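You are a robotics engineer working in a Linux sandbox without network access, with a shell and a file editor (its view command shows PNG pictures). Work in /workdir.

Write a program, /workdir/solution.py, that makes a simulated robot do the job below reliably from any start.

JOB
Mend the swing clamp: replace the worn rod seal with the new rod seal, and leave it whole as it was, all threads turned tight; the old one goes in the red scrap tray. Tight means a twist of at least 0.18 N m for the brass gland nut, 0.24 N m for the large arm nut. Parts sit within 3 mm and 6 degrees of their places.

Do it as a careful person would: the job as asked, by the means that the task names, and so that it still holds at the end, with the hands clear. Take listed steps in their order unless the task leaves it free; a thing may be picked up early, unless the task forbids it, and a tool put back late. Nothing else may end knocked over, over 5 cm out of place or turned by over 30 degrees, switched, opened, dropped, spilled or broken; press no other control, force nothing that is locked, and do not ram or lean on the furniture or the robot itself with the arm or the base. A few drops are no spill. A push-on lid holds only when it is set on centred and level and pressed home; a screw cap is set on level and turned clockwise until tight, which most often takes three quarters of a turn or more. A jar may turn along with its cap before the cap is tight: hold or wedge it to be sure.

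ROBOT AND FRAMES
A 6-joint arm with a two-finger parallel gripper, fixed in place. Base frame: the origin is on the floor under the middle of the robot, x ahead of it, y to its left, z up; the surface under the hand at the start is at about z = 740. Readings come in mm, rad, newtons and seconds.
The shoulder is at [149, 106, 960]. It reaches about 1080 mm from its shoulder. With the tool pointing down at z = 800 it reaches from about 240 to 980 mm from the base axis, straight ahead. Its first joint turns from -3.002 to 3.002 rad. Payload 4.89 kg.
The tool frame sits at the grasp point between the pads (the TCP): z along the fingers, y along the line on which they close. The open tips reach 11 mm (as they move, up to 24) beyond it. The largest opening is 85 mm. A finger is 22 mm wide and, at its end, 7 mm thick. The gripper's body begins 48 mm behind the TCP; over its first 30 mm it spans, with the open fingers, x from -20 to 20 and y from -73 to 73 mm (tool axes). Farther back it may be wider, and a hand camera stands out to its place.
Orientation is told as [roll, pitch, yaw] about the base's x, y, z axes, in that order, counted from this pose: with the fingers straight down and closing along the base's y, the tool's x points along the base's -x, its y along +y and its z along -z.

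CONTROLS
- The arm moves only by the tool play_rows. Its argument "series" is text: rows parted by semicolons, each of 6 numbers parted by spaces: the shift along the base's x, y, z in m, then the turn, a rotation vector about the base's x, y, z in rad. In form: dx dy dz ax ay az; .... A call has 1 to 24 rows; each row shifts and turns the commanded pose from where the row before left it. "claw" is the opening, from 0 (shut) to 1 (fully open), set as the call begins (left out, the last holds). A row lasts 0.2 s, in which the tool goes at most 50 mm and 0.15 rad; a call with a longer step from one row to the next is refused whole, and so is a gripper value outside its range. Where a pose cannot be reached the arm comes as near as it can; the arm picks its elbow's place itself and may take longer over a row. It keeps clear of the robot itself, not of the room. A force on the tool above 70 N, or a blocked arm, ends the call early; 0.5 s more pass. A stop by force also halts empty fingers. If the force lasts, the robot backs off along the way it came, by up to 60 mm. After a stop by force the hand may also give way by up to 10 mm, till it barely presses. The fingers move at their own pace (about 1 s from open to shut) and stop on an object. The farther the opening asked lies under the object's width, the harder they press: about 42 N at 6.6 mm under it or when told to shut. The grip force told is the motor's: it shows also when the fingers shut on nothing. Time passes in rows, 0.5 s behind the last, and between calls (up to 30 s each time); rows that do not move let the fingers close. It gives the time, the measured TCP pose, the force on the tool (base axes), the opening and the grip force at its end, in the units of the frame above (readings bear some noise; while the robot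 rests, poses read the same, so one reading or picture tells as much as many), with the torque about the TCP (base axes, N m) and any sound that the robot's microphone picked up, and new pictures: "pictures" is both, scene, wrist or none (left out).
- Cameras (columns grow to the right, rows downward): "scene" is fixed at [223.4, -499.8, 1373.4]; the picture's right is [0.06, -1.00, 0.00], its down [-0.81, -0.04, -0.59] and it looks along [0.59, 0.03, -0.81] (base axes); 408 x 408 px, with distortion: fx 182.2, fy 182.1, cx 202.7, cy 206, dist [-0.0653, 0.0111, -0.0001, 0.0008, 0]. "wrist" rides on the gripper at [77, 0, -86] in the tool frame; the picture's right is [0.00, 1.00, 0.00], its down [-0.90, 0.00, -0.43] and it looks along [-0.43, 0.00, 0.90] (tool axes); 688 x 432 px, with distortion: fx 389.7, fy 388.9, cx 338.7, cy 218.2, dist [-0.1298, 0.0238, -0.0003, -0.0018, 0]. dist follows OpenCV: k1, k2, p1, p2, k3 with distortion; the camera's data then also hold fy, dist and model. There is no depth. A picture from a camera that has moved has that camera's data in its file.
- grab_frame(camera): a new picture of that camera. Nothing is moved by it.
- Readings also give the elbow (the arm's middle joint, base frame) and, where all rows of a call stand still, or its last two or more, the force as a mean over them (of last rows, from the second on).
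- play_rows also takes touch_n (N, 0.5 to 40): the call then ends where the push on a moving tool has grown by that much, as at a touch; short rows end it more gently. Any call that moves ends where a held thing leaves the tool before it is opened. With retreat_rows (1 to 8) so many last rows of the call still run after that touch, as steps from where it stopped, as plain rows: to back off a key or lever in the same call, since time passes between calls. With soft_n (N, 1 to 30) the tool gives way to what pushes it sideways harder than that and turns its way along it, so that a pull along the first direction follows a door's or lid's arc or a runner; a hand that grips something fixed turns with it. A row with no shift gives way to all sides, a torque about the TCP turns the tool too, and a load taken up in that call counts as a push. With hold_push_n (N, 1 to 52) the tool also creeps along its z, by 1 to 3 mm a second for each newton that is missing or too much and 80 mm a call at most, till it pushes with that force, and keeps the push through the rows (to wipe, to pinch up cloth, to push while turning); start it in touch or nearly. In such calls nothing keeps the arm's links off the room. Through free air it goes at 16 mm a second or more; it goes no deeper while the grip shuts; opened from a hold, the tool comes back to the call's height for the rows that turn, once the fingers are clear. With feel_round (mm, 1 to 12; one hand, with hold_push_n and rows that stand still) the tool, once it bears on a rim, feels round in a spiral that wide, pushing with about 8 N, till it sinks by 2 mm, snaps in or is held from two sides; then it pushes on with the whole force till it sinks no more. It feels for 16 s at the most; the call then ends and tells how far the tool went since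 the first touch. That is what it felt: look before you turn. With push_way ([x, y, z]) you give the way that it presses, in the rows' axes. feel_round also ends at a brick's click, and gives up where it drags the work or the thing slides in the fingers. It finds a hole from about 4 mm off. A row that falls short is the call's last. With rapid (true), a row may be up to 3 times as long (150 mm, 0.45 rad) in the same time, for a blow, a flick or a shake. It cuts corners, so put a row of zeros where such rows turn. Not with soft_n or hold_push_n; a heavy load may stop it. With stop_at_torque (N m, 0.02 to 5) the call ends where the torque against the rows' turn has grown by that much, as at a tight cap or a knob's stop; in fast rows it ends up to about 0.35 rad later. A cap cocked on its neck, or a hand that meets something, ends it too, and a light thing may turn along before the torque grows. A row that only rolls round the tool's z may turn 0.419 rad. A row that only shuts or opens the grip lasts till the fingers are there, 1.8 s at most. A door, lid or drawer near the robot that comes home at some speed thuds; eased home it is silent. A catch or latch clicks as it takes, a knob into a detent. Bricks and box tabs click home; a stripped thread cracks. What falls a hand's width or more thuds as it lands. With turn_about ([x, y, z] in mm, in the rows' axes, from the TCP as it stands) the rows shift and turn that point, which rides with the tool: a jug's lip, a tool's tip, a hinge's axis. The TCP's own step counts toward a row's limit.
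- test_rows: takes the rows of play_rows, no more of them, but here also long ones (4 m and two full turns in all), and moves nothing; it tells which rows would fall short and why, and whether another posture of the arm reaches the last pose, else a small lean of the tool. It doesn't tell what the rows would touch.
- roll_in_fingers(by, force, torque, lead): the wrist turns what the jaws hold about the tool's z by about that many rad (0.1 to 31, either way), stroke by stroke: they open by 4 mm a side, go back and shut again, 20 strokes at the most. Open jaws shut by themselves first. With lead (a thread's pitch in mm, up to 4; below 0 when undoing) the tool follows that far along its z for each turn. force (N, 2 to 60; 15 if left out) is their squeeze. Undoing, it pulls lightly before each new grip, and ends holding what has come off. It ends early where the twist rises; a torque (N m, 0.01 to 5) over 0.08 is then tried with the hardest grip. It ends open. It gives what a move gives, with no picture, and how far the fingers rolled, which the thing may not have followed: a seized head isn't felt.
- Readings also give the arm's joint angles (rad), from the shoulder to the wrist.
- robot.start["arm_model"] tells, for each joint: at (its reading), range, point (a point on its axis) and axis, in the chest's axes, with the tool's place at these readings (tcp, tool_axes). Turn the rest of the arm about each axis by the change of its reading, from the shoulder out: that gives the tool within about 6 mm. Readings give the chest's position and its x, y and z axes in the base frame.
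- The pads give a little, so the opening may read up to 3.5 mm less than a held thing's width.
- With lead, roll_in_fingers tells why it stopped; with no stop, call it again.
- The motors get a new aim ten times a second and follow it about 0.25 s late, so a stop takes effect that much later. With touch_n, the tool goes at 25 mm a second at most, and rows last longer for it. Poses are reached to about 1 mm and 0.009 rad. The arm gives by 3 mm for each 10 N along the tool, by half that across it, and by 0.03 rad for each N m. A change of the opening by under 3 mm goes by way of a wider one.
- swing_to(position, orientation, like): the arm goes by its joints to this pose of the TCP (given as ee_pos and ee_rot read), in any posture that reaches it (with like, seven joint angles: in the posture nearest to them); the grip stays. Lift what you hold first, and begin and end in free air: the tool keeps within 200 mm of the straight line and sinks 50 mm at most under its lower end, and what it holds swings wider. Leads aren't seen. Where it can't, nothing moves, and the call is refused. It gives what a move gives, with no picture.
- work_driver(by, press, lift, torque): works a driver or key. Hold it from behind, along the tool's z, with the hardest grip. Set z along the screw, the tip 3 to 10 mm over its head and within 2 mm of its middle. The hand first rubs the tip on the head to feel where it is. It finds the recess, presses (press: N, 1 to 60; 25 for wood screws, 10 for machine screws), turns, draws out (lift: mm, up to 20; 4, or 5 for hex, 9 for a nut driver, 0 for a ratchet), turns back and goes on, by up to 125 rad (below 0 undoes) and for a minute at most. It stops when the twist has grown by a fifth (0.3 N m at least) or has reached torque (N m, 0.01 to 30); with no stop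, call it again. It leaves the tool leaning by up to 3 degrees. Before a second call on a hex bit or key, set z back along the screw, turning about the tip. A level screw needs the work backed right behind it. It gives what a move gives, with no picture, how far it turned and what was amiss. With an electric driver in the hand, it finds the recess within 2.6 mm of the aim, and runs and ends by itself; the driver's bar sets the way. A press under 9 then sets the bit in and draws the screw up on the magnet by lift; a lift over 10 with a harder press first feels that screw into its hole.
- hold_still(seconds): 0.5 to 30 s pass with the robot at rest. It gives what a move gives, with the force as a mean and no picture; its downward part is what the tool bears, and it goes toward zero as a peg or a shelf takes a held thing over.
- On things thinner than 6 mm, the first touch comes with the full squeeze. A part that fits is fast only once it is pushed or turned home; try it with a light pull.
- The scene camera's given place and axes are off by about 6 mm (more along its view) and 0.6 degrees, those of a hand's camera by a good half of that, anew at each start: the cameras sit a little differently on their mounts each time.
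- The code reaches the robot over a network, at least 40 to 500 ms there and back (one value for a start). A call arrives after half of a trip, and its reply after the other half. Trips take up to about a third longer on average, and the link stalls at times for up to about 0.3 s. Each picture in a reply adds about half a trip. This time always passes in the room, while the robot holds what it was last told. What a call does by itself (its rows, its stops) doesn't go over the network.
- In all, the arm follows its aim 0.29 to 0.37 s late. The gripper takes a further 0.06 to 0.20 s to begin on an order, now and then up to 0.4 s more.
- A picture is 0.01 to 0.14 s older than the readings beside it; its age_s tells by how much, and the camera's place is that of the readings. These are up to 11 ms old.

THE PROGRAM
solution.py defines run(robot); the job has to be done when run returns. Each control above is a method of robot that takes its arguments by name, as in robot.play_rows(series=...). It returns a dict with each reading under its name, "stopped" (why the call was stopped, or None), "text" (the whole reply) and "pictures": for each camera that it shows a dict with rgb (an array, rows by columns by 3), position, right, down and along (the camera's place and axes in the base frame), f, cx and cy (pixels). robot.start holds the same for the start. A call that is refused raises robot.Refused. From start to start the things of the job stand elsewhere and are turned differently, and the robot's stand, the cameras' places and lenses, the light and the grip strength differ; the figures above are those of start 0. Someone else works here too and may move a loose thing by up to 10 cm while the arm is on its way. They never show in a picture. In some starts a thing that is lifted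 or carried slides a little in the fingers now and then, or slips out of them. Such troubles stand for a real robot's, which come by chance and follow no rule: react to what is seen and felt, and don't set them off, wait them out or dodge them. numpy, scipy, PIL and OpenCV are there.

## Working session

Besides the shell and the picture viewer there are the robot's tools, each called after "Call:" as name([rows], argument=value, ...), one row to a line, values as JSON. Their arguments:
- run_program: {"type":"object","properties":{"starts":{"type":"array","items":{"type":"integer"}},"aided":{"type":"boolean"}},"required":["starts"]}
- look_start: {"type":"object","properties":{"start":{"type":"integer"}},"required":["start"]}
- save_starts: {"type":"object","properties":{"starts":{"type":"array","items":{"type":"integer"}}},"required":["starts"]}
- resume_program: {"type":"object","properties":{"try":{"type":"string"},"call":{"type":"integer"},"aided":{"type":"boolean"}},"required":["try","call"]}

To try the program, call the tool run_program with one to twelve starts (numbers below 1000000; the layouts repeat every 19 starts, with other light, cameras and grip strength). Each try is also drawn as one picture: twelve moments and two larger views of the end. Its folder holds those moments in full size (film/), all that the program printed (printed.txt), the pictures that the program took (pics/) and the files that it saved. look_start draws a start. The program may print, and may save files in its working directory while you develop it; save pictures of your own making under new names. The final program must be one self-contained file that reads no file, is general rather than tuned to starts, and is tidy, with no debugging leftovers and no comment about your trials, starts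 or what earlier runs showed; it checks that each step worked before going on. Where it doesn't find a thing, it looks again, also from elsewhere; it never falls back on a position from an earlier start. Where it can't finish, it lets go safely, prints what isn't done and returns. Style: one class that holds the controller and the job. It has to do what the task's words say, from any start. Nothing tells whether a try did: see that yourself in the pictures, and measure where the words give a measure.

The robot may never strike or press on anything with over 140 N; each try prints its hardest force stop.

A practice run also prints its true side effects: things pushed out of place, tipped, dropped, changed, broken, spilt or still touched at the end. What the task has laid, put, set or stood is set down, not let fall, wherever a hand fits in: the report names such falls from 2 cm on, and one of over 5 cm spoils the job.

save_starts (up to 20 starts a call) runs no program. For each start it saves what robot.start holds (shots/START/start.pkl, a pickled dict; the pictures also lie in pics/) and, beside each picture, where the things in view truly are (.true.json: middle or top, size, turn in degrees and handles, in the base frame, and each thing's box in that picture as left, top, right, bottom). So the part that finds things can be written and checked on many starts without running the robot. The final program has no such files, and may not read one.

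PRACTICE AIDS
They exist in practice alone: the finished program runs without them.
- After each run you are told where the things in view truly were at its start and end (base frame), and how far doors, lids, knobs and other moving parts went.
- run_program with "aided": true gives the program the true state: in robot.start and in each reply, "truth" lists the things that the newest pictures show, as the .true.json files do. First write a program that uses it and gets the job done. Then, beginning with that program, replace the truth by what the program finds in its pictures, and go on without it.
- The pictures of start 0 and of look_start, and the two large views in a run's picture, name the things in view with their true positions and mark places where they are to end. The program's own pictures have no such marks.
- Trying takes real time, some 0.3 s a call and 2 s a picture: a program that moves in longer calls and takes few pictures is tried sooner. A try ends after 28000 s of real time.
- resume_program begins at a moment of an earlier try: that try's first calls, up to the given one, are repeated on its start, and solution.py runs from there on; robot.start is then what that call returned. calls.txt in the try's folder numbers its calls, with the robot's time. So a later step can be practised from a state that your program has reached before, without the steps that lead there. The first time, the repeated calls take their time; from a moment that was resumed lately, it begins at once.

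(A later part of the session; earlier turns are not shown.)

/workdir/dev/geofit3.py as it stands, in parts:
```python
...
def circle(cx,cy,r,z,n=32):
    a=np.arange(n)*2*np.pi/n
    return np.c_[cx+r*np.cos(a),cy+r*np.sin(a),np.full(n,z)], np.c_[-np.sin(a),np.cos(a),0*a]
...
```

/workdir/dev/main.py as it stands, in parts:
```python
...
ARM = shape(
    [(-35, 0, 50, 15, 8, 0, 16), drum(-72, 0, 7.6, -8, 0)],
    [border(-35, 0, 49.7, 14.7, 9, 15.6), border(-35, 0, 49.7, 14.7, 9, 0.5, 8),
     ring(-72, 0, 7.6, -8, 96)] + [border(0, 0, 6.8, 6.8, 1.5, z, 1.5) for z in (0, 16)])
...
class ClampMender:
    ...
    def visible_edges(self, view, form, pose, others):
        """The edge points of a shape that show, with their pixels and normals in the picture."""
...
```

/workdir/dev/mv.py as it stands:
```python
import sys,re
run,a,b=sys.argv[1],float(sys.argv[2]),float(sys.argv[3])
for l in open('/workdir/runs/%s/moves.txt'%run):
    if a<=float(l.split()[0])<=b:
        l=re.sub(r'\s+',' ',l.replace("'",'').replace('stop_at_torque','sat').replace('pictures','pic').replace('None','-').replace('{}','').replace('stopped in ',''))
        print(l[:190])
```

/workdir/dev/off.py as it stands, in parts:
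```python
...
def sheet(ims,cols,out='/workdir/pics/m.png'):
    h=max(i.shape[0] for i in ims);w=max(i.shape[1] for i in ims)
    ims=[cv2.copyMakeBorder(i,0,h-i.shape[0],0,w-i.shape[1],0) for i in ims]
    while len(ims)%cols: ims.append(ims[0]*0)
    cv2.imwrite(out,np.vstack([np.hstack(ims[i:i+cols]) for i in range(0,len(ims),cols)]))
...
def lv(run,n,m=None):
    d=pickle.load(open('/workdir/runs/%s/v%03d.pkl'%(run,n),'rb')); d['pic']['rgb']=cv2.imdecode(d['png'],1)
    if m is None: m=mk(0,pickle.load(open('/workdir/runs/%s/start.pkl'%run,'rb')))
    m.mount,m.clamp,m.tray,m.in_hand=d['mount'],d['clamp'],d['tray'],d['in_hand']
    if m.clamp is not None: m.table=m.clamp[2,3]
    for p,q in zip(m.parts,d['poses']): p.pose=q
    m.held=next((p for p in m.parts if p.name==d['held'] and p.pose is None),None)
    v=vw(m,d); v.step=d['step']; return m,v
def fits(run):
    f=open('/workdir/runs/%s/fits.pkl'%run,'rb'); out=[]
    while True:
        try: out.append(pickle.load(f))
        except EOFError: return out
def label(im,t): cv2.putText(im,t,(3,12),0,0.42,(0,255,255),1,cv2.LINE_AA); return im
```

Call:
run_program(starts=[8,3,11,14], aided=true)

```text
start 8: the program ran to its end; ended at 598 s after 326 calls; force stops 0; side effects: none; picture: runs/042_start8/film.png
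truly, at the start (base frame, mm): new rod seal middle [629.0, -424.0, 749.0], turned 5.0 degrees; gland plate middle [690.0, -220.0, 815.0], turned -90.0 degrees; clamp arm middle [655.0, -220.0, 871.0], turned -90.0 degrees; brass gland nut middle [690.0, -266.0, 833.0], turned -90.0 degrees; large arm nut middle [690.0, -220.0, 893.0], turned -90.0 degrees; scrap top [710.0, 20.0, 744.0], turned -90.0 degrees; yellow-ringed chuck middle [585.0, -605.0, 803.0], turned 0.0 degrees; blue-ringed chuck middle [585.0, -685.0, 803.0], turned 0.0 degrees; red-ringed chuck middle [665.0, -605.0, 803.0], turned -90.0 degrees; green-ringed chuck middle [665.0, -685.0, 803.0], turned -90.0 degrees
truly, at the end (base frame, mm): new rod seal middle [629.0, -424.0, 749.0], turned 5.0 degrees; gland plate middle [690.0, -220.0, 815.0], turned -90.0 degrees; clamp arm middle [655.0, -220.0, 871.0], turned -90.0 degrees; brass gland nut middle [690.0, -174.0, 833.0], turned -90.0 degrees; brass gland nut middle [690.0, -266.0, 833.0], turned -90.0 degrees; large arm nut middle [605.0, -76.0, 750.0], turned -112.0 degrees; scrap top [710.0, 20.0, 744.0], turned -90.0 degrees; red scrap tray middle [710.0, 20.0, 755.0], turned -90.0 degrees

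start 3: the program ran to its end; ended at 474 s after 265 calls; force stops 0; side effects: none; picture: runs/042_start3/film.png
truly, at the start (base frame, mm): new rod seal middle [765.0, -367.0, 749.0], turned 164.0 degrees; gland plate middle [840.0, -170.0, 815.0], turned -90.0 degrees; clamp arm middle [805.0, -170.0, 871.0], turned -90.0 degrees; brass gland nut middle [840.0, -216.0, 833.0], turned -90.0 degrees; large arm nut middle [840.0, -170.0, 893.0], turned -90.0 degrees; scrap top [860.0, 70.0, 744.0], turned -90.0 degrees
truly, at the end (base frame, mm): new rod seal middle [766.0, -368.0, 749.0], turned 164.0 degrees; gland plate middle [840.0, -170.0, 815.0], turned -90.0 degrees; clamp arm middle [805.0, -170.0, 871.0], turned -90.0 degrees; brass gland nut middle [840.0, -124.0, 833.0], turned -90.0 degrees; brass gland nut middle [840.0, -216.0, 833.0], turned -90.0 degrees; large arm nut middle [756.0, -25.0, 750.0], turned -112.0 degrees; scrap top [860.0, 70.0, 744.0], turned -90.0 degrees; red scrap tray middle [860.0, 70.0, 755.0], turned -90.0 degrees; leaflet middle [1068.0, -145.0, 873.0], turned -86.0 degrees

start 11: the program ran to its end; ended at 461 s after 241 calls; force stops 0; side effects: none; picture: runs/042_start11/film.png
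truly, at the start (base frame, mm): new rod seal middle [777.0, -310.0, 749.0], turned 63.0 degrees; gland plate middle [740.0, -170.0, 815.0], turned -90.0 degrees; clamp arm middle [705.0, -170.0, 871.0], turned -90.0 degrees; brass gland nut middle [740.0, -124.0, 833.0], turned -90.0 degrees; brass gland nut middle [740.0, -216.0, 833.0], turned -90.0 degrees; large arm nut middle [740.0, -170.0, 893.0], turned -90.0 degrees; scrap top [760.0, 70.0, 744.0], turned -90.0 degrees; red scrap tray middle [760.0, 70.0, 755.0], turned -90.0 degrees
truly, at the end (base frame, mm): new rod seal middle [777.0, -310.0, 749.0], turned 63.0 degrees; gland plate middle [740.0, -170.0, 815.0], turned -90.0 degrees; clamp arm middle [705.0, -170.0, 871.0], turned -90.0 degrees; brass gland nut middle [740.0, -124.0, 833.0], turned -90.0 degrees; brass gland nut middle [740.0, -216.0, 833.0], turned -90.0 degrees; large arm nut middle [656.0, -25.0, 750.0], turned 68.0 degrees; scrap top [760.0, 71.0, 744.0], turned -90.0 degrees; red scrap tray middle [760.0, 71.0, 755.0], turned -90.0 degrees

start 14: the program ran to its end; ended at 606 s after 307 calls; force stops 0; side effects: none; picture: runs/042_start14/film.png
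truly, at the start (base frame, mm): new rod seal middle [685.0, -523.0, 749.0], turned -151.0 degrees; gland plate middle [740.0, -370.0, 815.0], turned -90.0 degrees; clamp arm middle [705.0, -370.0, 871.0], turned -90.0 degrees; scrap top [760.0, -130.0, 744.0], turned -90.0 degrees
truly, at the end (base frame, mm): new rod seal middle [685.0, -523.0, 749.0], turned -151.0 degrees; gland plate middle [740.0, -370.0, 815.0], turned -90.0 degrees; clamp arm middle [859.0, -250.0, 748.0], turned -2.0 degrees; brass gland nut middle [740.0, -324.0, 833.0], turned -90.0 degrees; brass gland nut middle [740.0, -416.0, 833.0], turned -90.0 degrees; large arm nut middle [653.0, -226.0, 750.0], turned -77.0 degrees; scrap top [760.0, -130.0, 744.0], turned -90.0 degrees; red scrap tray middle [760.0, -130.0, 755.0], turned -90.0 degrees
Setback: something is in the way of the clamp arm.
Setback: something is in the way of the clamp arm.
Setback: something is in the way of the clamp arm.
Setback: something is in the way of the clamp arm.
```

```bash
cd /workdir; for s in 8 3 11 14; do echo == $s; grep -v share runs/042_start$s/log.txt | grep -E "PRINT|STEP|SOUND|feel|TRAY|REGAIN|ASKEW|INSTALLED|failed|FAILED|height_on|slid|PLACE|GRIP" | cut -c1-170; done; python3 dev/mv.py 042_start14 330 480 | cut -c1-170
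```

```text
== 8
     0 STEP find_clamp  calls 0
    43 STEP find_loose_things  calls 18
    76   fit v11 height_on_seat ARM_NUT q0.87 [ 690.21 -220.13  883.14] [ 0.   -0.   -0.02] large arm err [ 0.21 -0.13  0.14] yaw -90.0 tilt 0
   171 IN TRAY
   171 STEP pick_up large arm nut calls 55
   199   GRIP large arm nut [696.53  39.96 771.83] [ 0.    0.55 -0.52]
   223   PLACE large arm nut [581.82 -88.1  739.55] [-0. -0.  1.] hand [0.   0.56 1.57]
   232   slid large arm nut True [-0.33 -0.21  0.63 -0.   -0.01  0.  ]
   232   PLACE large arm nut [581.82 -88.1  739.55] [-0. -0.  1.] hand [-0.    0.56  1.57]
   282   GRIP large arm nut [581.51 -88.54 767.14] [ 0.   -0.    0.75]
   303   PLACE large arm nut [593.82  -4.1  739.55] [ 0. -0.  1.] hand [ 0. -0.  0.]
   312   slid large arm nut True [ 2.2   0.15 -2.8  -0.   -0.55  0.  ]
   312   PLACE large arm nut [605.82 -76.1  739.55] [-0. -0.  1.] hand [-0.    0.01 -0.  ]
   317   slid large arm nut True [-0.43 -0.04  0.37 -0.    0.68 -0.  ]
   317   PLACE large arm nut [605.82 -76.1  739.55] [ 0. -0.  1.] hand [ 0. -0. -0.]
   330 REGAINED
   338   fit v25 height_on_seat ARM q1.00 [ 689.49 -219.92  867.07] [ 0.   -0.   -0.09] clamp arm err [-0.51  0.14  0.57] yaw -90.0 tilt 0
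   346 ASKEW clamp arm -0.4
   355 STEP remove clamp arm calls 127
   359   fit v26 height_on_seat ARM q0.26 [ 689.69 -220.27  864.7 ] [ -2.06   8.   -16.59] brass gla err [-32.88 -36.4   41.02] yaw -90.0 tilt 0
   359   fit v26 height_on_seat ARM q0.31 [ 689.24 -220.03  863.59] [  1.51 -21.57   4.72] gland pla err [-34.84  -2.96  39.91] yaw -90.0 tilt 0
   385   GRIP clamp arm [ 629.02 -357.75  770.48] [ 0.   -0.1   0.17]
   418   PLACE clamp arm [ 821.75 -135.1   740.85] [-0.   -0.1   0.99] hand [-0.   -0.11  1.57]
   427   slid clamp arm True [-0.61  0.21 -3.06 -0.    1.57  0.  ]
   427   PLACE clamp arm [ 809.75 -147.1   740.85] [-0.   -0.1   0.99] hand [-0.   -0.13  1.57]
   477   GRIP clamp arm [ 810.95 -114.49  769.19] [-0.    0.1  -1.57]
   511   PLACE clamp arm [ 797.61 -293.1   740.85] [-0.    0.1   0.99] hand [-0.01  0.11  1.57]
   523   slid clamp arm True [ 0.38  0.23 -0.7   0.   -0.03 -0.  ]
   523   PLACE clamp arm [ 701.61 -353.1   740.85] [-0.    0.1   0.99] hand [-0.01  0.11  1.57]
   530   slid clamp arm True [-0.06 -0.01  0.08  0.   -0.06  0.  ]
   530   PLACE clamp arm [ 701.61 -353.1   740.85] [-0.    0.1   0.99] hand [-0.01  0.11  1.57]
   544 STEP install clamp arm calls 191
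   551   GRIP clamp arm [ 701.66 -384.14  769.36] [-0.    0.1   1.57]
   574   slid clamp arm True [-0.22  0.03 -0.53  0.    0.19 -0.  ]
   586 feel [-1.3, -0.5, -12.7] stopped in row 3: it sank and bears again, or is held from two sides; the commanded pose is now the measured one
   594   fit v43 height_on_seat ARM q1.00 [ 689.56 -220.29  866.92] [ 0.   -0.    0.05] clamp arm err [-0.44 -0.32  0.42] yaw -90.0 tilt 0
   594 INSTALLED
== 3
     0 STEP find_clamp  calls 0
    38 STEP find_loose_things  calls 17
    67   fit v11 height_on_seat ARM_NUT q0.87 [ 840.19 -170.37  883.4 ] [ 0.   -0.   -0.16] large arm err [ 0.19 -0.37  0.4 ] yaw -90.0 tilt 0
   154 IN TRAY
   154 STEP pick_up large arm nut calls 52
   180   GRIP large arm nut [857.01  54.32 772.34] [ 0.   -0.55 -0.52]
   201   PLACE large arm nut [755.98 -26.22 740.35] [0. 0. 1.] hand [ 0.   -0.55 -0.  ]
   208   slid large arm nut True [ 0.07 -0.05  0.   -0.    0.38 -0.  ]
   208   PLACE large arm nut [755.91 -26.22 740.41] [0.01 0.   1.  ] hand [-0.   -0.55 -0.  ]
   253   GRIP large arm nut [757.02 -25.79 767.74] [ 0.   -0.    0.49]
   274   PLACE large arm nut [744.01  45.78 740.32] [-0. -0.  1.] hand [-0.  0.  0.]
   280   slid large arm nut True [ 1.04  0.14 -1.59  0.    0.07  0.  ]
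   280   PLACE large arm nut [756.01 -26.22 740.32] [-0. -0.  1.] hand [ 0.  0. -0.]
   284   slid large arm nut True [-0.06  0.02  0.08 -0.    0.15 -0.  ]
   284   PLACE large arm nut [756.01 -26.22 740.32] [-0. -0.  1.] hand [-0. -0.  0.]
   295 REGAINED
   301   fit v25 height_on_seat ARM q0.96 [ 839.92 -170.12  867.75] [ 0.   -0.   -0.17] clamp arm err [-0.08 -0.01  1.25] yaw -90.0 tilt 0
   308 ASKEW clamp arm 0.45
   317 STEP remove clamp arm calls 124
   322   fit v26 height_on_seat ARM q0.24 [ 840.2  -170.21  869.33] [-1.34  1.33 17.62] brass gla err [-33.08  35.33  41.64] yaw -90.0 tilt 0
   322   fit v26 height_on_seat ARM q0.35 [ 839.91 -169.76  905.67] [ -0.24 -18.96 -21.52] brass gla err [-32.24 -33.06  65.55] yaw -90.0 tilt 0
   357   GRIP clamp arm [ 747.11 -318.07  769.58] [ 0.02  0.1  -2.38]
   394   PLACE clamp arm [ 852.06 -303.22  741.62] [0.   0.1  0.99] hand [-0.    0.11  1.57]
   405   slid clamp arm True [ 0.05  0.17 -0.2  -0.   -0.03  0.  ]
   405   PLACE clamp arm [ 852.06 -303.22  741.62] [0.   0.1  0.99] hand [-0.    0.11  1.57]
   415 STEP install clamp arm calls 157
   421   GRIP clamp arm [ 851.86 -336.04  770.12] [-0.    0.1   1.57]
   440   slid clamp arm True [ 0.35  0.23 -0.64 -0.    0.3   0.  ]
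   464 feel [0.1, -0.2, 0.2] None
   472   fit v37 height_on_seat ARM q0.99 [ 839.9  -170.37  867.94] [ 0.   -0.   -0.38] clamp arm err [-0.1  -0.14  1.44] yaw -90.0 tilt 0
   472 INSTALLED
== 11
     0 STEP find_clamp  calls 0
    36 STEP find_loose_things  calls 14
    67   fit v11 height_on_seat ARM_NUT q0.92 [ 740.03 -170.25  883.01] [ 0.   -0.    0.07] large arm err [ 0.03 -0.25  0.01] yaw -90.0 tilt 0
   161 IN TRAY
   161 STEP pick_up large arm nut calls 48
   183   GRIP large arm nut [750.17  93.31 771.76] [ 0.    0.55 -0.52]
   207   PLACE large arm nut [ 667.82 -338.38  739.68] [0. 0. 1.] hand [-0.    0.56 -1.57]
   216   slid large arm nut True [-2.93 -0.63  2.82 -0.    2.65  0.  ]
   216   PLACE large arm nut [ 667.82 -302.38  739.68] [0. 0. 1.] hand [-0.    0.51 -1.57]
   261   GRIP large arm nut [ 668.22 -304.46  767.05] [ 0.   -0.    0.75]
   282   PLACE large arm nut [655.82 -14.38 739.68] [ 0. -0.  1.] hand [0. 0. 0.]
   291   slid large arm nut True [ 0.21  0.07 -0.59 -0.    0.38 -0.  ]
   291   PLACE large arm nut [655.82 -26.38 739.68] [-0. -0.  1.] hand [ 0. -0.  0.]
   304 REGAINED
   310   fit v24 height_on_seat ARM q0.98 [ 739.56 -170.26  866.82] [ 0.   -0.    0.07] clamp arm err [-0.44 -0.31  0.32] yaw -90.0 tilt 0
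   318 ASKEW clamp arm -0.4
   326 STEP remove clamp arm calls 108
   330   fit v25 height_on_seat ARM q0.22 [ 739.55 -170.03  904.48] [ -3.65   0.82 -10.98] brass gla err [-34.69 -39.1   76.47] yaw -90.0 tilt 0
   330   fit v25 height_on_seat ARM q0.28 [ 739.4  -170.62  863.46] [  0.33 -20.03   4.97] gland pla err [-34.89  -3.63  40.7 ] yaw -90.0 tilt 0
   364   GRIP clamp arm [ 551.98 -144.35  768.99] [0.   0.1  1.41]
   396   PLACE clamp arm [ 643.76 -303.38  740.98] [-0.    0.1   0.99] hand [-0.    0.1   1.57]
   404   slid clamp arm True [ 0.33  0.02 -0.37  0.   -0.15 -0.  ]
   404   PLACE clamp arm [ 643.76 -303.38  740.98] [-0.    0.1   0.99] hand [-0.    0.11  1.57]
   416 STEP install clamp arm calls 137
   423   GRIP clamp arm [ 643.55 -336.3   769.49] [0.   0.1  1.57]
   446   slid clamp arm True [-0.33  0.12 -0.41  0.    0.37  0.  ]
   458   fit v36 height_on_seat ARM q0.96 [ 739.67 -170.26  866.72] [ 0.   -0.   -0.14] clamp arm err [-0.33 -0.17  0.22] yaw -90.0 tilt 0
   458 INSTALLED
== 14
     0 STEP find_clamp  calls 0
    52 STEP find_loose_things  calls 19
    91   fit v11 height_on_seat ARM_NUT q0.85 [ 739.86 -370.24  881.95] [ 0.   -0.   -0.12] large arm err [-0.14 -0.24 -1.05] yaw -90.0 tilt 0
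   196 IN TRAY
   196 STEP pick_up large arm nut calls 58
   227   GRIP large arm nut [ 750.02 -110.61  770.77] [ 0.    0.55 -0.52]
   255   PLACE large arm nut [ 631.97 -238.24  739.43] [ 0. -0.  1.] hand [0.   0.55 1.57]
   265   slid large arm nut True [-1.94 -0.34  3.24  0.   -0.44 -0.  ]
   265   PLACE large arm nut [ 631.97 -238.24  739.43] [0. 0. 1.] hand [0.   0.56 1.57]
   321   GRIP large arm nut [ 631.82 -237.99  766.91] [ 0.   -0.   -0.04]
   345   PLACE large arm nut [ 643.97 -154.24  739.43] [ 0. -0.  1.] hand [ 0.  0. -0.]
   357   slid large arm nut True [ 0.53 -0.11 -0.72 -0.    0.53  0.  ]
   357   PLACE large arm nut [ 655.97 -226.24  739.43] [-0. -0.  1.] hand [-0.   -0.01  0.  ]
   363   slid large arm nut True [ 0.8  -0.2  -1.26  0.   -0.09 -0.  ]
   363   PLACE large arm nut [ 655.97 -226.24  739.43] [ 0. -0.  1.] hand [ 0.   -0.01  0.  ]
   377 REGAINED
   384   fit v25 height_on_seat ARM q0.99 [ 739.73 -370.24  866.44] [ 0.  -0.  -0.2] clamp arm err [-0.27 -0.12 -0.06] yaw -90.0 tilt 0
   393 ASKEW clamp arm -0.4
   402 STEP remove clamp arm calls 127
   409   fit v26 height_on_seat ARM q0.26 [ 740.06 -370.35  869.29] [ -4.25   0.14 -33.35] brass gla err [-28.98 -26.84  40.87] yaw -90.0 tilt 0
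   409   fit v26 height_on_seat ARM q0.23 [ 740.42 -369.8   878.9 ] [ -2.14 -18.11 -34.52] brass gla err [-28.05 -26.01  39.29] yaw -90.0 tilt 0
   443   GRIP clamp arm [ 716.86 -272.66  774.05] [-0.04  0.24  1.78]
   479   PLACE clamp arm [ 860.03 -263.24  740.73] [0.   0.1  0.99] hand [-0.01  0.1   1.57]
   491   slid clamp arm False [0. 0. 0. 0. 0. 0.]
   491   PLACE clamp arm [ 860.03 -251.24  740.73] [0.   0.1  0.99] hand [-0.01  0.1   1.57]
   500 PRINT Setback: something is in the way of the clamp arm.
   508   PLACE clamp arm [ 860.03 -251.24  740.73] [0.   0.1  0.99] hand [-0.01  0.1   1.57]
   514   slid clamp arm False [0. 0. 0. 0. 0. 0.]
   514   PLACE clamp arm [ 860.03 -263.24  740.73] [0.   0.1  0.99] hand [-0.01  0.1   1.57]
   522 PRINT Setback: something is in the way of the clamp arm.
   530   PLACE clamp arm [ 860.03 -263.24  740.73] [0.   0.1  0.99] hand [-0.01  0.1   1.57]
   536   slid clamp arm False [0. 0. 0. 0. 0. 0.]
   536   PLACE clamp arm [ 860.03 -263.24  740.73] [0.   0.1  0.99] hand [-0.01  0.1   1.57]
   545 PRINT Setback: something is in the way of the clamp arm.
   553   PLACE clamp arm [ 860.03 -263.24  740.73] [0.   0.1  0.99] hand [-0.01  0.1   1.57]
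   561   slid clamp arm False [0. 0. 0. 0. 0. 0.]
   561   PLACE clamp arm [ 860.03 -263.24  740.73] [0.   0.1  0.99] hand [-0.01  0.1   1.57]
   568 PRINT Setback: something is in the way of the clamp arm.
   568 test failed 4 attempts failed
   576   PLACE clamp arm [ 860.03 -263.24  740.73] [0.   0.1  0.99] hand [-0.01  0.1   1.57]
   582   slid clamp arm False [0. 0. 0. 0. 0. 0.]
   582   PLACE clamp arm [ 860.03 -263.24  740.73] [0.   0.1  0.99] hand [-0.01  0.1   1.57]
 335 28 51 {touch_n: 8} aim [ 631.82 -237.99 811.91] [ 0. -0. -0.04] err [ 0.18 0.69 -0.21 -5. 0.18 -0.84] F [0.01, 0.16, -0.21] M [0.03, -0.01, -0.05] w 51.0 g 0.1 
 337 1 - {pic: wrist} aim [ 631.82 -237.99 811.91] [ 0. -0. -0.04] err [ 0.08 0.69 -0.31 -5. 0.18 -0.84] F [-0.29, -0.15, -0.05] M [-0.03, 0.02, 0.01] w 51.0 g 0.0 
 339 7 - {touch_n: 8} aim [ 631.72 -238.13 791.55] [ 0. -0. -0.04] err [ 0.68 0.63 0.55 -5. 0.18 -0.84] F [0.02, 0.04, -0.23] M [0.0, -0.02, 0.0] w 51.0 g 0.0 
 342 7 - {touch_n: 4.0} aim [ 631.72 -238.13 766.55] [ 0. 0. -0.04] err [ 0.78 2.43 0.75 -4.92 2.18 -0.83] F [-0.4, 0.8, -0.6] M [0.03, -0.01, 0.01] w 51.0 g 0.0 
 344 1 0 aim [ 631.72 -238.13 766.55] [ 0. 0. -0.04] err [ 0.78 2.23 1.05 -5. 0.18 -0.84] F [0.07, -0.35, 0.07] M [0.01, 0.0, 0.02] w 31.1 g 39.5 
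 345 3 - {touch_n: 15} aim [ 631.72 -238.13 781.55] [ 0. 0. -0.04] err [ 0.88 1.23 0.55 -5. 0.18 -0.84] F [0.0, 0.4, 0.0] M [-0.03, 0.0, 0.06] w 31.1 g 39.9 
 350 4 - aim [ 631.72 -238.13 941.43] [ 0. 0. -0.04] err [-3.02 0.33 -2.23 -2.92 2.11 -0.84] F [0.8, -0.6, -1.3] M [-0.01, 0.04, -0.02] w 31.1 g 39.2 
 353 6 - aim [ 644.66 -154.29 941.43] [ 0. 0. -0.] err [-0.46 1.39 -3.13 -7. 2.01 -2.99] F [0.0, 0.08, -1.04] M [-0.01, -0.04, -0.01] w 31.1 g 39.6 
 354 3 - aim [ 644.66 -154.29 941.43] [ 0. 0. -0.] err [ 0.04 0.29 2.17 5. -1.99 5. ] F [-0.15, -0.07, -0.84] M [-0.03, 0.05, -0.01] w 31.1 g 39.7 
 356 3 - aim [ 644.66 -154.29 941.43] [ 0. 0. -0.] err [ 0.34 -0.41 -0.13 -7. 2.01 -2.99] F [-0.06, -0.15, -1.19] M [0.01, 0.03, -0.04] w 31.1 g 40.2 
 357 1 - {pic: wrist} aim [ 644.66 -154.29 941.43] [ 0. 0. -0.] err [ 0.44 -0.41 -0.03 -7. 2.01 -2.99] F [0.15, -0.12, -0.69] M [0.0, 0.01, 0.03] w 31.1 g 39.6 
 362 5 - aim [ 655.86 -226.18 941.43] [-0. -0.01 0. ] err [ 0.44 -0.82 0.47 -3. 2.33 -4.02] F [0.26, -0.59, -0.43] M [0.02, 0.0, 0.02] w 31.1 g 40.1 
 363 1 - {pic: wrist} aim [ 655.86 -226.18 941.43] [-0. -0.01 0. ] err [ 0.44 -0.72 0.27 -3. 2.33 -4.02] F [-0.06, 0.6, -0.76] M [0.01, 0.03, 0.0] w 31.1 g 39.5 
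 368 8 - aim [ 655.1 -225.98 804.47] [ 0. -0.01 0. ] err [ 1.8 -1.92 1.43 -3. 0.75 -4.02] F [0.31, -0.1, -1.16] M [0.0, 0.0, 0.05] w 31.1 g 39.6 
 369 3 - aim [ 655.1 -225.98 804.47] [ 0. -0.01 0. ] err [ 0.1 -0.52 -0.27 -3. 0.74 4.98] F [-0.02, -0.11, -0.78] M [0.01, 0.02, 0.05] w 31.1 g 40.2 
 373 16 - {touch_n: 3.0} aim [ 655.1 -225.98 767.6 ] [ 0. -0.01 0. ] err [-1.3 0.68 0. -3. 0.74 4.98] F [-0.4, 0.9, -0.4] M [-0.03, 0.04, -0.02] w 31.1 g 39.8 row 15: the
 375 1 45 aim [ 655.1 -225.98 767.6 ] [ 0. -0.01 0. ] err [-0.6 1.08 0.1 -3. 0.74 4.98] F [0.06, 0.46, -0.15] M [-0.02, 0.02, 0.03] w 45.2 g 0.0 
 377 6 - {touch_n: 15} aim [ 655.1 -225.98 797.6 ] [ 0. -0.01 0. ] err [-0.3 0.18 0.6 -3. 0.74 4.98] F [-0.5, -0.1, 0.2] M [0.06, 0.03, -0.04] w 45.2 g 0.1 
 380 4 46 aim [ 655.1 -225.98 941.43] [ 0. -0.01 0. ] err [ 2.1 0.98 1.47 -3. 0.74 4.98] F [-0.9, 0.4, -0.3] M [-0.04, 0.02, 0.02] w 45.2 g 0.0 
 383 9 46 aim [ 704.97 -370.17 939.43] [ 0. -0. -0.] err [-0.67 0.87 0.77 -0.01 -3. -1.96] F [0.25, -0.67, -0.04] M [-0.04, -0.01, 0.01] w 45.2 g 0.0 
 384 1 - {pic: wrist} aim [ 704.97 -370.17 939.43] [ 0. -0. -0.] err [-0.57 0.97 0.77 -0.01 -3. -1.96] F [-0.04, -0.06, 0.01] M [-0.02, -0.01, 0.01] w 45.2 g 0.0 
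 388 12 - {touch_n: 4.0} aim [ 704.97 -370.17 891.44] [ 0. 0. -0.] err [-0.77 1.07 -0.34 -0.01 -3. -1.96] F [0.5, -0.2, 0.3] M [0.0, 0.02, 0.02] w 45.2 g 0.0 
 390 1 0 aim [ 704.97 -370.17 891.44] [ 0. 0. -0.] err [-0.87 0.77 -0.04 -0.01 -3. -1.96] F [-0.01, 0.0, 0.01] M [-0.04, 0.02, -0.01] w 30.2 g 40.0 
 393 10 - {touch_n: 15} aim [ 704.97 -370.17 939.43] [ 0. 0. -0.] err [-0.97 1.07 0.47 -0.01 -3. -1.96] F [0.5, 0.2, -3.4] M [0.0, 0.04, 0.01] w 30.2 g 39.9 
 395 5 - aim [ 707.18 -356.28 935.38] [-0. -0. -0.4] err [-0.88 0.58 0.02 0. 0. 5.56] F [0.07, 0.02, -3.39] M [-0.01, -0.03, -0.01] w 30.2 g 39.8 
 398 9 - {touch_n: 3.0} aim [ 707.18 -356.28 904.5 ] [ 0. -0. -0.4] err [-0.98 0.98 0. -0.78 -1.84 5.56] F [-0.7, -0.1, -2.1] M [-0.05, -0.07, 0.0] w 30.2 g 40.3 row 9: t
 400 1 46 aim [ 707.18 -356.28 904.5 ] [ 0. -0. -0.4] err [-0.88 0.98 0. -0.78 -1.84 5.56] F [0.04, -0.08, -0.43] M [0.03, -0.03, 0.04] w 46.3 g 0.0 
 402 4 - {touch_n: 15} aim [ 707.18 -356.28 924.5 ] [ 0. -0. -0.4] err [-2.58 1.58 1. -0.78 -1.84 5.56] F [0.0, 0.5, 0.5] M [0.02, 0.03, -0.03] w 46.3 g 0.0 
 404 1 46 aim [ 707.18 -356.28 941.43] [ 0. -0. -0.4] err [-1.68 2.18 0.37 -0.78 -1.84 5.56] F [0.1, 0.4, 0.1] M [0.03, -0.03, -0.01] w 46.3 g 0.0 
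 406 5 46 aim [ 704.97 -370.17 939.43] [ 0. -0. -0.] err [-1.17 1.67 -0.63 -0.02 -5. -1.96] F [-0.27, -0.29, 0.01] M [-0.03, 0.0, 0.01] w 46.3 g 0.0 
 408 3 - aim [ 704.97 -370.17 939.43] [ 0. -0. -0.] err [-0.07 -0.03 0.27 -3. 3. 5.04] F [-0.13, 0.01, -0.03] M [-0.03, -0.01, -0.02] w 46.3 g 0.1 
 409 1 - {pic: wrist} aim [ 704.97 -370.17 939.43] [ 0. -0. -0.] err [-0.07 -0.03 0.37 -3. 3. 5.04] F [0.19, 0.13, 0.08] M [-0.01, 0.03, -0.02] w 46.3 g 0.0 
 412 4 85 aim [ 737.5 -371.34 941.43] [ 0. -0. 0.] err [-1.2 0.84 1.17 -3. 3. 3. ] F [0.4, -0.1, 0.11] M [-0.02, 0.0, 0.01] w 85.4 g 0.2 
 414 3 - aim [ 737.5 -371.34 941.43] [ 0. -0. 0.] err [ 0.4 0.24 -0.93 -3. 3. 3. ] F [0.02, 0.17, -0.1] M [0.02, -0.01, 0.02] w 85.4 g 0.1 
 415 1 - {pic: wrist} aim [ 737.5 -371.34 941.43] [ 0. -0. 0.] err [ 0.3 0.24 -0.83 -3. 3. 3. ] F [0.25, 0.05, 0.01] M [-0.03, 0.04, 0.0] w 85.4 g 0.0 
 425 7 85 aim [ 688.7 -282.01 941.43] [ 0. -0.2 0. ] err [ 1.2 0.21 -2.63 2.93 5. 3.59] F [-0.26, 0.12, 0.2] M [-0.01, -0.04, 0.01] w 85.4 g 0.0 
 427 3 - aim [ 688.7 -282.01 941.43] [ 0. -0.2 0. ] err [-0.4 0.61 0.77 -1.98 -5.99 -6.4 ] F [-0.17, 0.0, 0.09] M [-0.03, -0.02, -0.01] w 85.4 g 0.0 
 428 1 - {pic: wrist} aim [ 688.7 -282.01 941.43] [ 0. -0.2 0. ] err [-0.4 0.61 0.77 -1.98 -5.99 -6.4 ] F [-0.05, -0.18, -0.04] M [-0.01, -0.04, 0.02] w 85.4 g 0.1 
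 433 12 85 aim [ 709.34 -252.66 941.43] [ 0. -0.2 -1.3] err [-0.84 -2.24 2.77 0.09 -4.04 2.8 ] F [-0.17, -0.11, -0.24] M [0.04, 0.01, 0.04] w 85.4 g 0.1 
 434 3 - aim [ 709.34 -252.66 941.43] [ 0. -0.2 -1.3] err [-0.44 0.46 -0.53 -3.23 4.19 -6. ] F [-0.05, -0.01, 0.21] M [0.0, -0.04, -0.04] w 85.4 g 0.1 
 436 1 - {pic: wrist} aim [ 709.34 -252.66 941.43] [ 0. -0.2 -1.3] err [-0.44 0.46 -0.43 -3.23 4.19 -6. ] F [-0.19, 0.02, -0.06] M [-0.04, 0.02, 0.01] w 85.4 g 0.0 
 442 21 85 aim [ 711.46 -309.75 941.43] [-0. -0.2 1.3] err [ 1.04 0.55 0.27 0.08 -7.14 -4.4 ] F [0.11, -0.22, -0.29] M [-0.01, 0.0, -0.04] w 85.4 g 0.1 
 443 1 - {pic: wrist} aim [ 711.46 -309.75 941.43] [-0. -0.2 1.3] err [ 0.94 0.65 0.27 0.08 -7.14 -4.4 ] F [-0.55, 0.05, 0.1] M [0.0, 0.0, -0.02] w 85.4 g 0.0 
 460 7 52 aim [ 716.86 -272.66 941.43] [-0.04 0.24 1.78] err [ 0.34 1.16 -0.23 1.32 -4.72 -2.01] F [0.2, 0.6, 0.5] M [-0.02, 0.03, 0.0] w 52.6 g 0.0 
 468 27 52 {touch_n: 8} aim [ 716.86 -272.66 819.05] [-0.04 0.24 1.78] err [ 0.84 1.06 0.25 2.29 -4.51 -2.02] F [-0.21, 0.44, 0.01] M [-0.01, 0.02, 0.03] w 52.6 g 0.0 
 469 1 - {pic: wrist} aim [ 716.86 -272.66 819.05] [-0.04 0.24 1.78] err [ 0.84 1.06 0.25 2.29 -4.51 -2.02] F [0.1, -0.09, -0.01] M [0.02, -0.01, -0.02] w 52.6 g 0.0 
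 472 6 - {touch_n: 8} aim [ 717.09 -273.18 800.47] [-0.04 0.24 1.78] err [ 0.71 1.78 -1.17 2.3 -4.51 -5.79] F [-0.07, 0.36, 0.31] M [0.0, 0.02, 0.02] w 52.6 g 0.1 
 473 3 - aim [ 717.09 -273.18 800.47] [-0.04 0.24 1.78] err [ 0.61 -0.72 -0.17 2.32 -4.5 3.21] F [0.37, -0.1, 0.26] M [0.04, 0.01, -0.01] w 52.6 g 0.0 
 476 7 - {touch_n: 4.0} aim [ 717.09 -273.18 775.47] [-0.04 0.24 1.78] err [ 0.71 -1.42 0.03 2.32 -4.5 3.21] F [-0.6, -0.7, 0.3] M [0.0, 0.02, 0.0] w 52.6 g 0.0 
 478 1 0 aim [ 717.09 -273.18 775.47] [-0.04 0.24 1.78] err [ 0.51 -1.52 -0.07 2.32 -4.5 3.21] F [-0.17, -0.24, -0.08] M [0.01, 0.02, 0.0] w 30.6 g 39.6 
 479 3 - {touch_n: 15} aim [ 717.09 -273.18 790.47] [-0.04 0.24 1.78] err [ 1.11 -0.12 0.43 3.86 -2.18 2.73] F [0.1, -0.2, -4.6] M [0.08, 0.03, 0.0] w 30.6 g 40.1 
```

```bash
cd /workdir; grep -v share runs/042_start14/log.txt | awk '$1>=409 && $1<=500' | grep -E "q0\.[6-9]|SPOT|measure_hold" | cut -c1-190; python3 dev/mv.py 042_start14 479 502 | cut -c1-190; cd dev; python3 - <<'EOF'
from off import *
F=fits('042_start14'); ims=[]
for n in (28,29,30,31,32,33):
    m,v=lv('042_start14',n); c=[f for f in F if f[0]==n and f[2]=='ARM']
    im=v.rgb[:,:,::-1].copy()
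    if c:
        b=max(c,key=lambda f:f[4]); _,px,_=m.visible_edges(v,ARM,b[3],[])
        for q in px: cv2.circle(im,tuple(np.round(q).astype(int)),1,(255,255,0),-1)
    ims.append(label(im,str(n)))
sheet(ims,2)
EOF
```

```text
   415   fit v27 match_lying ARM q0.61 [ 708.34 -233.46  741.41] [ -1.46  11.14 102.95] clamp arm err [-2.27 10.9  -2.41] yaw 13.0 tilt 13
   415   fit v27 match_lying ARM q0.61 [ 706.64 -234.49  746.72] [  0.     5.96 104.53] clamp arm err [-2.74  9.27 -0.17] yaw 13.0 tilt 13
   415   fit v27 match_lying ARM q0.82 [ 711.3  -244.04  740.96] [  0.     5.96 104.07] clamp arm err [ 1.65 -0.36 -5.93] yaw 13.0 tilt 13
   415   fit v27 match_lying ARM q0.78 [ 730.36 -311.96  740.79] [  0.     5.96 -72.62] clamp arm err [ 2.1  -2.19 -6.1 ] yaw 13.0 tilt 13
   415   fit v27 match_lying ARM q0.77 [ 731.2  -311.71  741.58] [  1.87   3.11 -73.04] clamp arm err [ 2.94 -1.56 -7.03] yaw 13.0 tilt 13
   415   fit v27 match_lying ARM q0.75 [ 711.18 -242.64  756.13] [180.   -0.  105.6] clamp arm err [ 2.59  0.65 -3.37] yaw 13.0 tilt 13
   415   fit v27 match_lying ARM q0.73 [ 711.43 -243.3   757.18] [167.64  -3.16 106.77] clamp arm err [ 4.37  0.75 -4.14] yaw 13.0 tilt 13
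   415   fit v27 match_lying ARM q0.81 [ 710.31 -246.95  746.85] [  0.     5.96 104.38] clamp arm err [ 0.84 -3.21 -0.05] yaw 13.0 tilt 13
   415   fit v27 match_lying ARM q0.82 [ 729.86 -315.37  746.85] [  0.     5.96 -72.42] clamp arm err [ 1.49 -5.63 -0.04] yaw 13.0 tilt 13
   415   fit v27 match_lying ARM q0.73 [ 710.54 -244.61  760.8 ] [180.    -0.   105.33] clamp arm err [ 1.79 -1.37  1.3 ] yaw 13.0 tilt 13
   415   fit v27 match_lying ARM q0.72 [ 710.91 -244.52  760.11] [167.18  -1.52 106.23] clamp arm err [ 3.61 -0.72 -0.2 ] yaw 13.0 tilt 13
   415   fit v27 match_lying ARM q0.71 [ 709.18 -250.92  755.08] [  0.     5.96 104.41] clamp arm err [-0.27 -7.18  8.19] yaw 13.0 tilt 13
   415   fit v27 match_lying ARM q0.78 [ 709.71 -249.05  751.06] [ -0.12   6.19 104.37] clamp arm err [ 0.22 -5.29  4.31] yaw 13.0 tilt 13
   415   fit v27 match_lying ARM q0.60 [ 727.17 -314.42  755.38] [  0.     5.96 -72.62] clamp arm err [-1.09 -4.65  8.49] yaw 13.0 tilt 13
   415   fit v27 match_lying ARM q0.89 [ 728.42 -316.08  753.18] [  0.21  -1.2  -74.3 ] clamp arm err [ 0.91 -5.31  1.95] yaw 13.0 tilt 13
   415   fit v27 match_lying ARM q0.69 [ 708.28 -246.22  770.2 ] [180.    -0.   105.82] clamp arm err [-0.18 -2.9  10.7 ] yaw 13.0 tilt 13
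   415   fit v27 match_lying ARM q0.76 [ 709.55 -247.15  766.48] [179.38   4.77 104.56] clamp arm err [ 0.46 -4.26  9.9 ] yaw 13.0 tilt 13
   415   fit v27 match_lying ARM q0.83 [ 714.68 -248.87  754.17] [-103.88    2.71  104.79] clamp arm err [ 1.4  -6.84 -0.25] yaw 13.0 tilt 13
   415   fit v27 match_lying ARM q0.70 [ 723.72 -312.66  755.87] [-76.31  -0.13 -74.32] clamp arm err [ 0.47 -0.77  1.86] yaw 13.0 tilt 13
   415   fit v27 match_lying ARM q0.83 [ 714.98 -250.83  755.12] [-103.94    2.1   104.96] clamp arm err [ 1.8  -8.78  0.31] yaw 13.0 tilt 13
   415   fit v27 match_lying ARM q0.70 [ 723.62 -312.61  756.21] [-76.37   0.54 -74.16] clamp arm err [ 0.28 -0.76  2.6 ] yaw 13.0 tilt 13
   415   SPOT v27 clamp arm True (array([ 718.57, -281.53,  761.42]), array([ 0.03, -0.08, -1.  ])) [([718.0, -277.0, 755.0], 13.0, 13)]
   443   fit v28 match_lying ARM_NUT q0.87 [ 653.55 -225.58  739.44] [ 0. -0.  0.] large arm err [ 0.55  0.42 -0.56] yaw -77.0 tilt 0
   443   SPOT v28 large arm nut True (array([ 653.55, -225.58,  749.44]), array([0., 0., 1.])) [([653.0, -226.0, 750.0], -77.0, 0)]
   443   fit v30 match_lying ARM q0.82 [ 711.92 -245.11  741.4 ] [ -2.12  13.88 102.06] clamp arm err [ 0.63 -0.31 -0.84] yaw 13.0 tilt 13
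   443   fit v30 match_lying ARM q0.81 [ 711.9  -245.11  741.45] [ -2.06  13.85 102.05] clamp arm err [ 0.61 -0.32 -0.8 ] yaw 13.0 tilt 13
   443   fit v30 match_lying ARM q0.81 [ 711.84 -245.09  741.54] [ -2.01  13.75 102.1 ] clamp arm err [ 0.59 -0.32 -0.77] yaw 13.0 tilt 13
   443   fit v30 match_lying ARM q0.71 [ 728.58 -319.27  757.9 ] [  2.17 -10.76 -76.87] clamp arm err [ 2.41 -8.    0.78] yaw 13.0 tilt 13
   443   fit v30 match_lying ARM q0.61 [ 736.45 -328.    749.11] [  3.17  -1.56 -72.26] clamp arm err [  7.52 -17.64  -2.35] yaw 13.0 tilt 13
   443   fit v30 match_lying ARM q0.63 [ 714.6  -257.95  744.77] [ -2.2   13.86 102.2 ] clamp arm err [  3.38 -13.15   2.51] yaw 13.0 tilt 13
   443   fit v30 match_lying ARM q0.81 [ 731.25 -331.7   761.3 ] [  2.18 -11.36 -76.97] clamp arm err [  5.15 -20.44   3.81] yaw 13.0 tilt 13
   443   fit v30 match_lying ARM q0.60 [ 726.51 -308.3   755.69] [  3.63 -10.97 -76.92] clamp arm err [ 0.27  2.93 -1.56] yaw 13.0 tilt 13
   443   fit v30 match_lying ARM q0.81 [ 711.86 -245.08  741.52] [ -2.05  13.72 102.12] clamp arm err [ 0.61 -0.31 -0.8 ] yaw 13.0 tilt 13
   443   SPOT v28 clamp arm True (array([ 718.33, -276.52,  757.56]), array([-0.09,  0.23,  0.97])) [([718.0, -277.0, 755.0], 13.0, 13)]
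   469   fit v31 match_lying ARM q0.82 [ 712.05 -245.64  742.82] [ -2.12  13.88 102.27] clamp arm err [ 0.88 -0.82  0.58] yaw 13.0 tilt 13
   491   fit v32 measure_hold ARM q0.31 [ 858.7  -263.04  913.02] [-0.    5.87 90.01] clamp arm err [-1.29 -4.4  -0.92] yaw 0.0 tilt 61
   491   fit v32 measure_hold ARM q0.33 [ 858.8  -259.74  914.65] [-0.01  8.12 90.  ] clamp arm err [-1.2  -0.76  2.04] yaw 0.0 tilt 61
   491   fit v32 measure_hold ARM q0.39 [ 859.26 -262.24  922.32] [ 0.02 -3.75 90.07] clamp arm err [-0.7  -4.46  2.52] yaw 0.0 tilt 61
 479 3 - {touch_n: 15} aim [ 717.09 -273.18 790.47] [-0.04 0.24 1.78] err [ 1.11 -0.12 0.43 3.86 -2.18 2.73] F [0.1, -0.2, -4.6] M [0.08, 0.03, 0.0] w 30.6 g 40.1 
 485 4 - aim [ 717.09 -273.18 941.43] [-0.04 0.24 1.78] err [-0.69 -1.42 0.57 1.91 -2.6 2.74] F [-0.3, 0.3, -3.4] M [0.04, 0.01, -0.02] w 30.0 g 39.7 
 488 8 - aim [ 859.95 -297.03 941.43] [-0.01 0.1 1.57] err [ 1.15 -2.37 -0.33 1.62 -1.67 1.37] F [-0.01, 0.2, -2.89] M [0.03, 0.04, 0.01] w 30.0 g 39.8 
 490 3 - aim [ 859.95 -297.03 941.43] [-0.01 0.1 1.57] err [-0.25 0.33 -0.03 1.62 -1.67 1.37] F [0.04, 0.02, -3.44] M [0.03, 0.02, -0.01] w 30.0 g 39.6 
 491 1 - {pic: wrist} aim [ 859.95 -297.03 941.43] [-0.01 0.1 1.57] err [-0.25 0.33 -0.23 1.62 -1.67 1.37] F [-0.09, -0.15, -3.83] M [0.03, 0.0, 0.01] w 30.0 g 40.2 
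 496 8 - aim [ 859.95 -285.03 803.93] [-0.01 0.1 1.57] err [-1.05 2.23 0.77 -0.37 -3.66 3.58] F [0.54, -0.03, -1.14] M [-0.04, -0.02, 0.01] w 30.0 g 39.9 
 498 3 - aim [ 859.95 -285.03 803.93] [-0.01 0.1 1.57] err [-0.65 -0.97 0.67 -4.37 5.3 -5.35] F [0.37, 0.97, 0.18] M [-0.05, 0.04, 0.01] w 30.0 g 39.5 
 500 16 - {touch_n: 3.0} aim [ 859.95 -285.03 804.6 ] [-0.01 0.1 1.57] err [-0.25 -1.07 0. -2.36 7.29 -5.56] F [-0.6, 0.4, -1.0] M [-0.03, 0.03, 0.01] w 30.0 g 40.3 row 2: the force on the t
```

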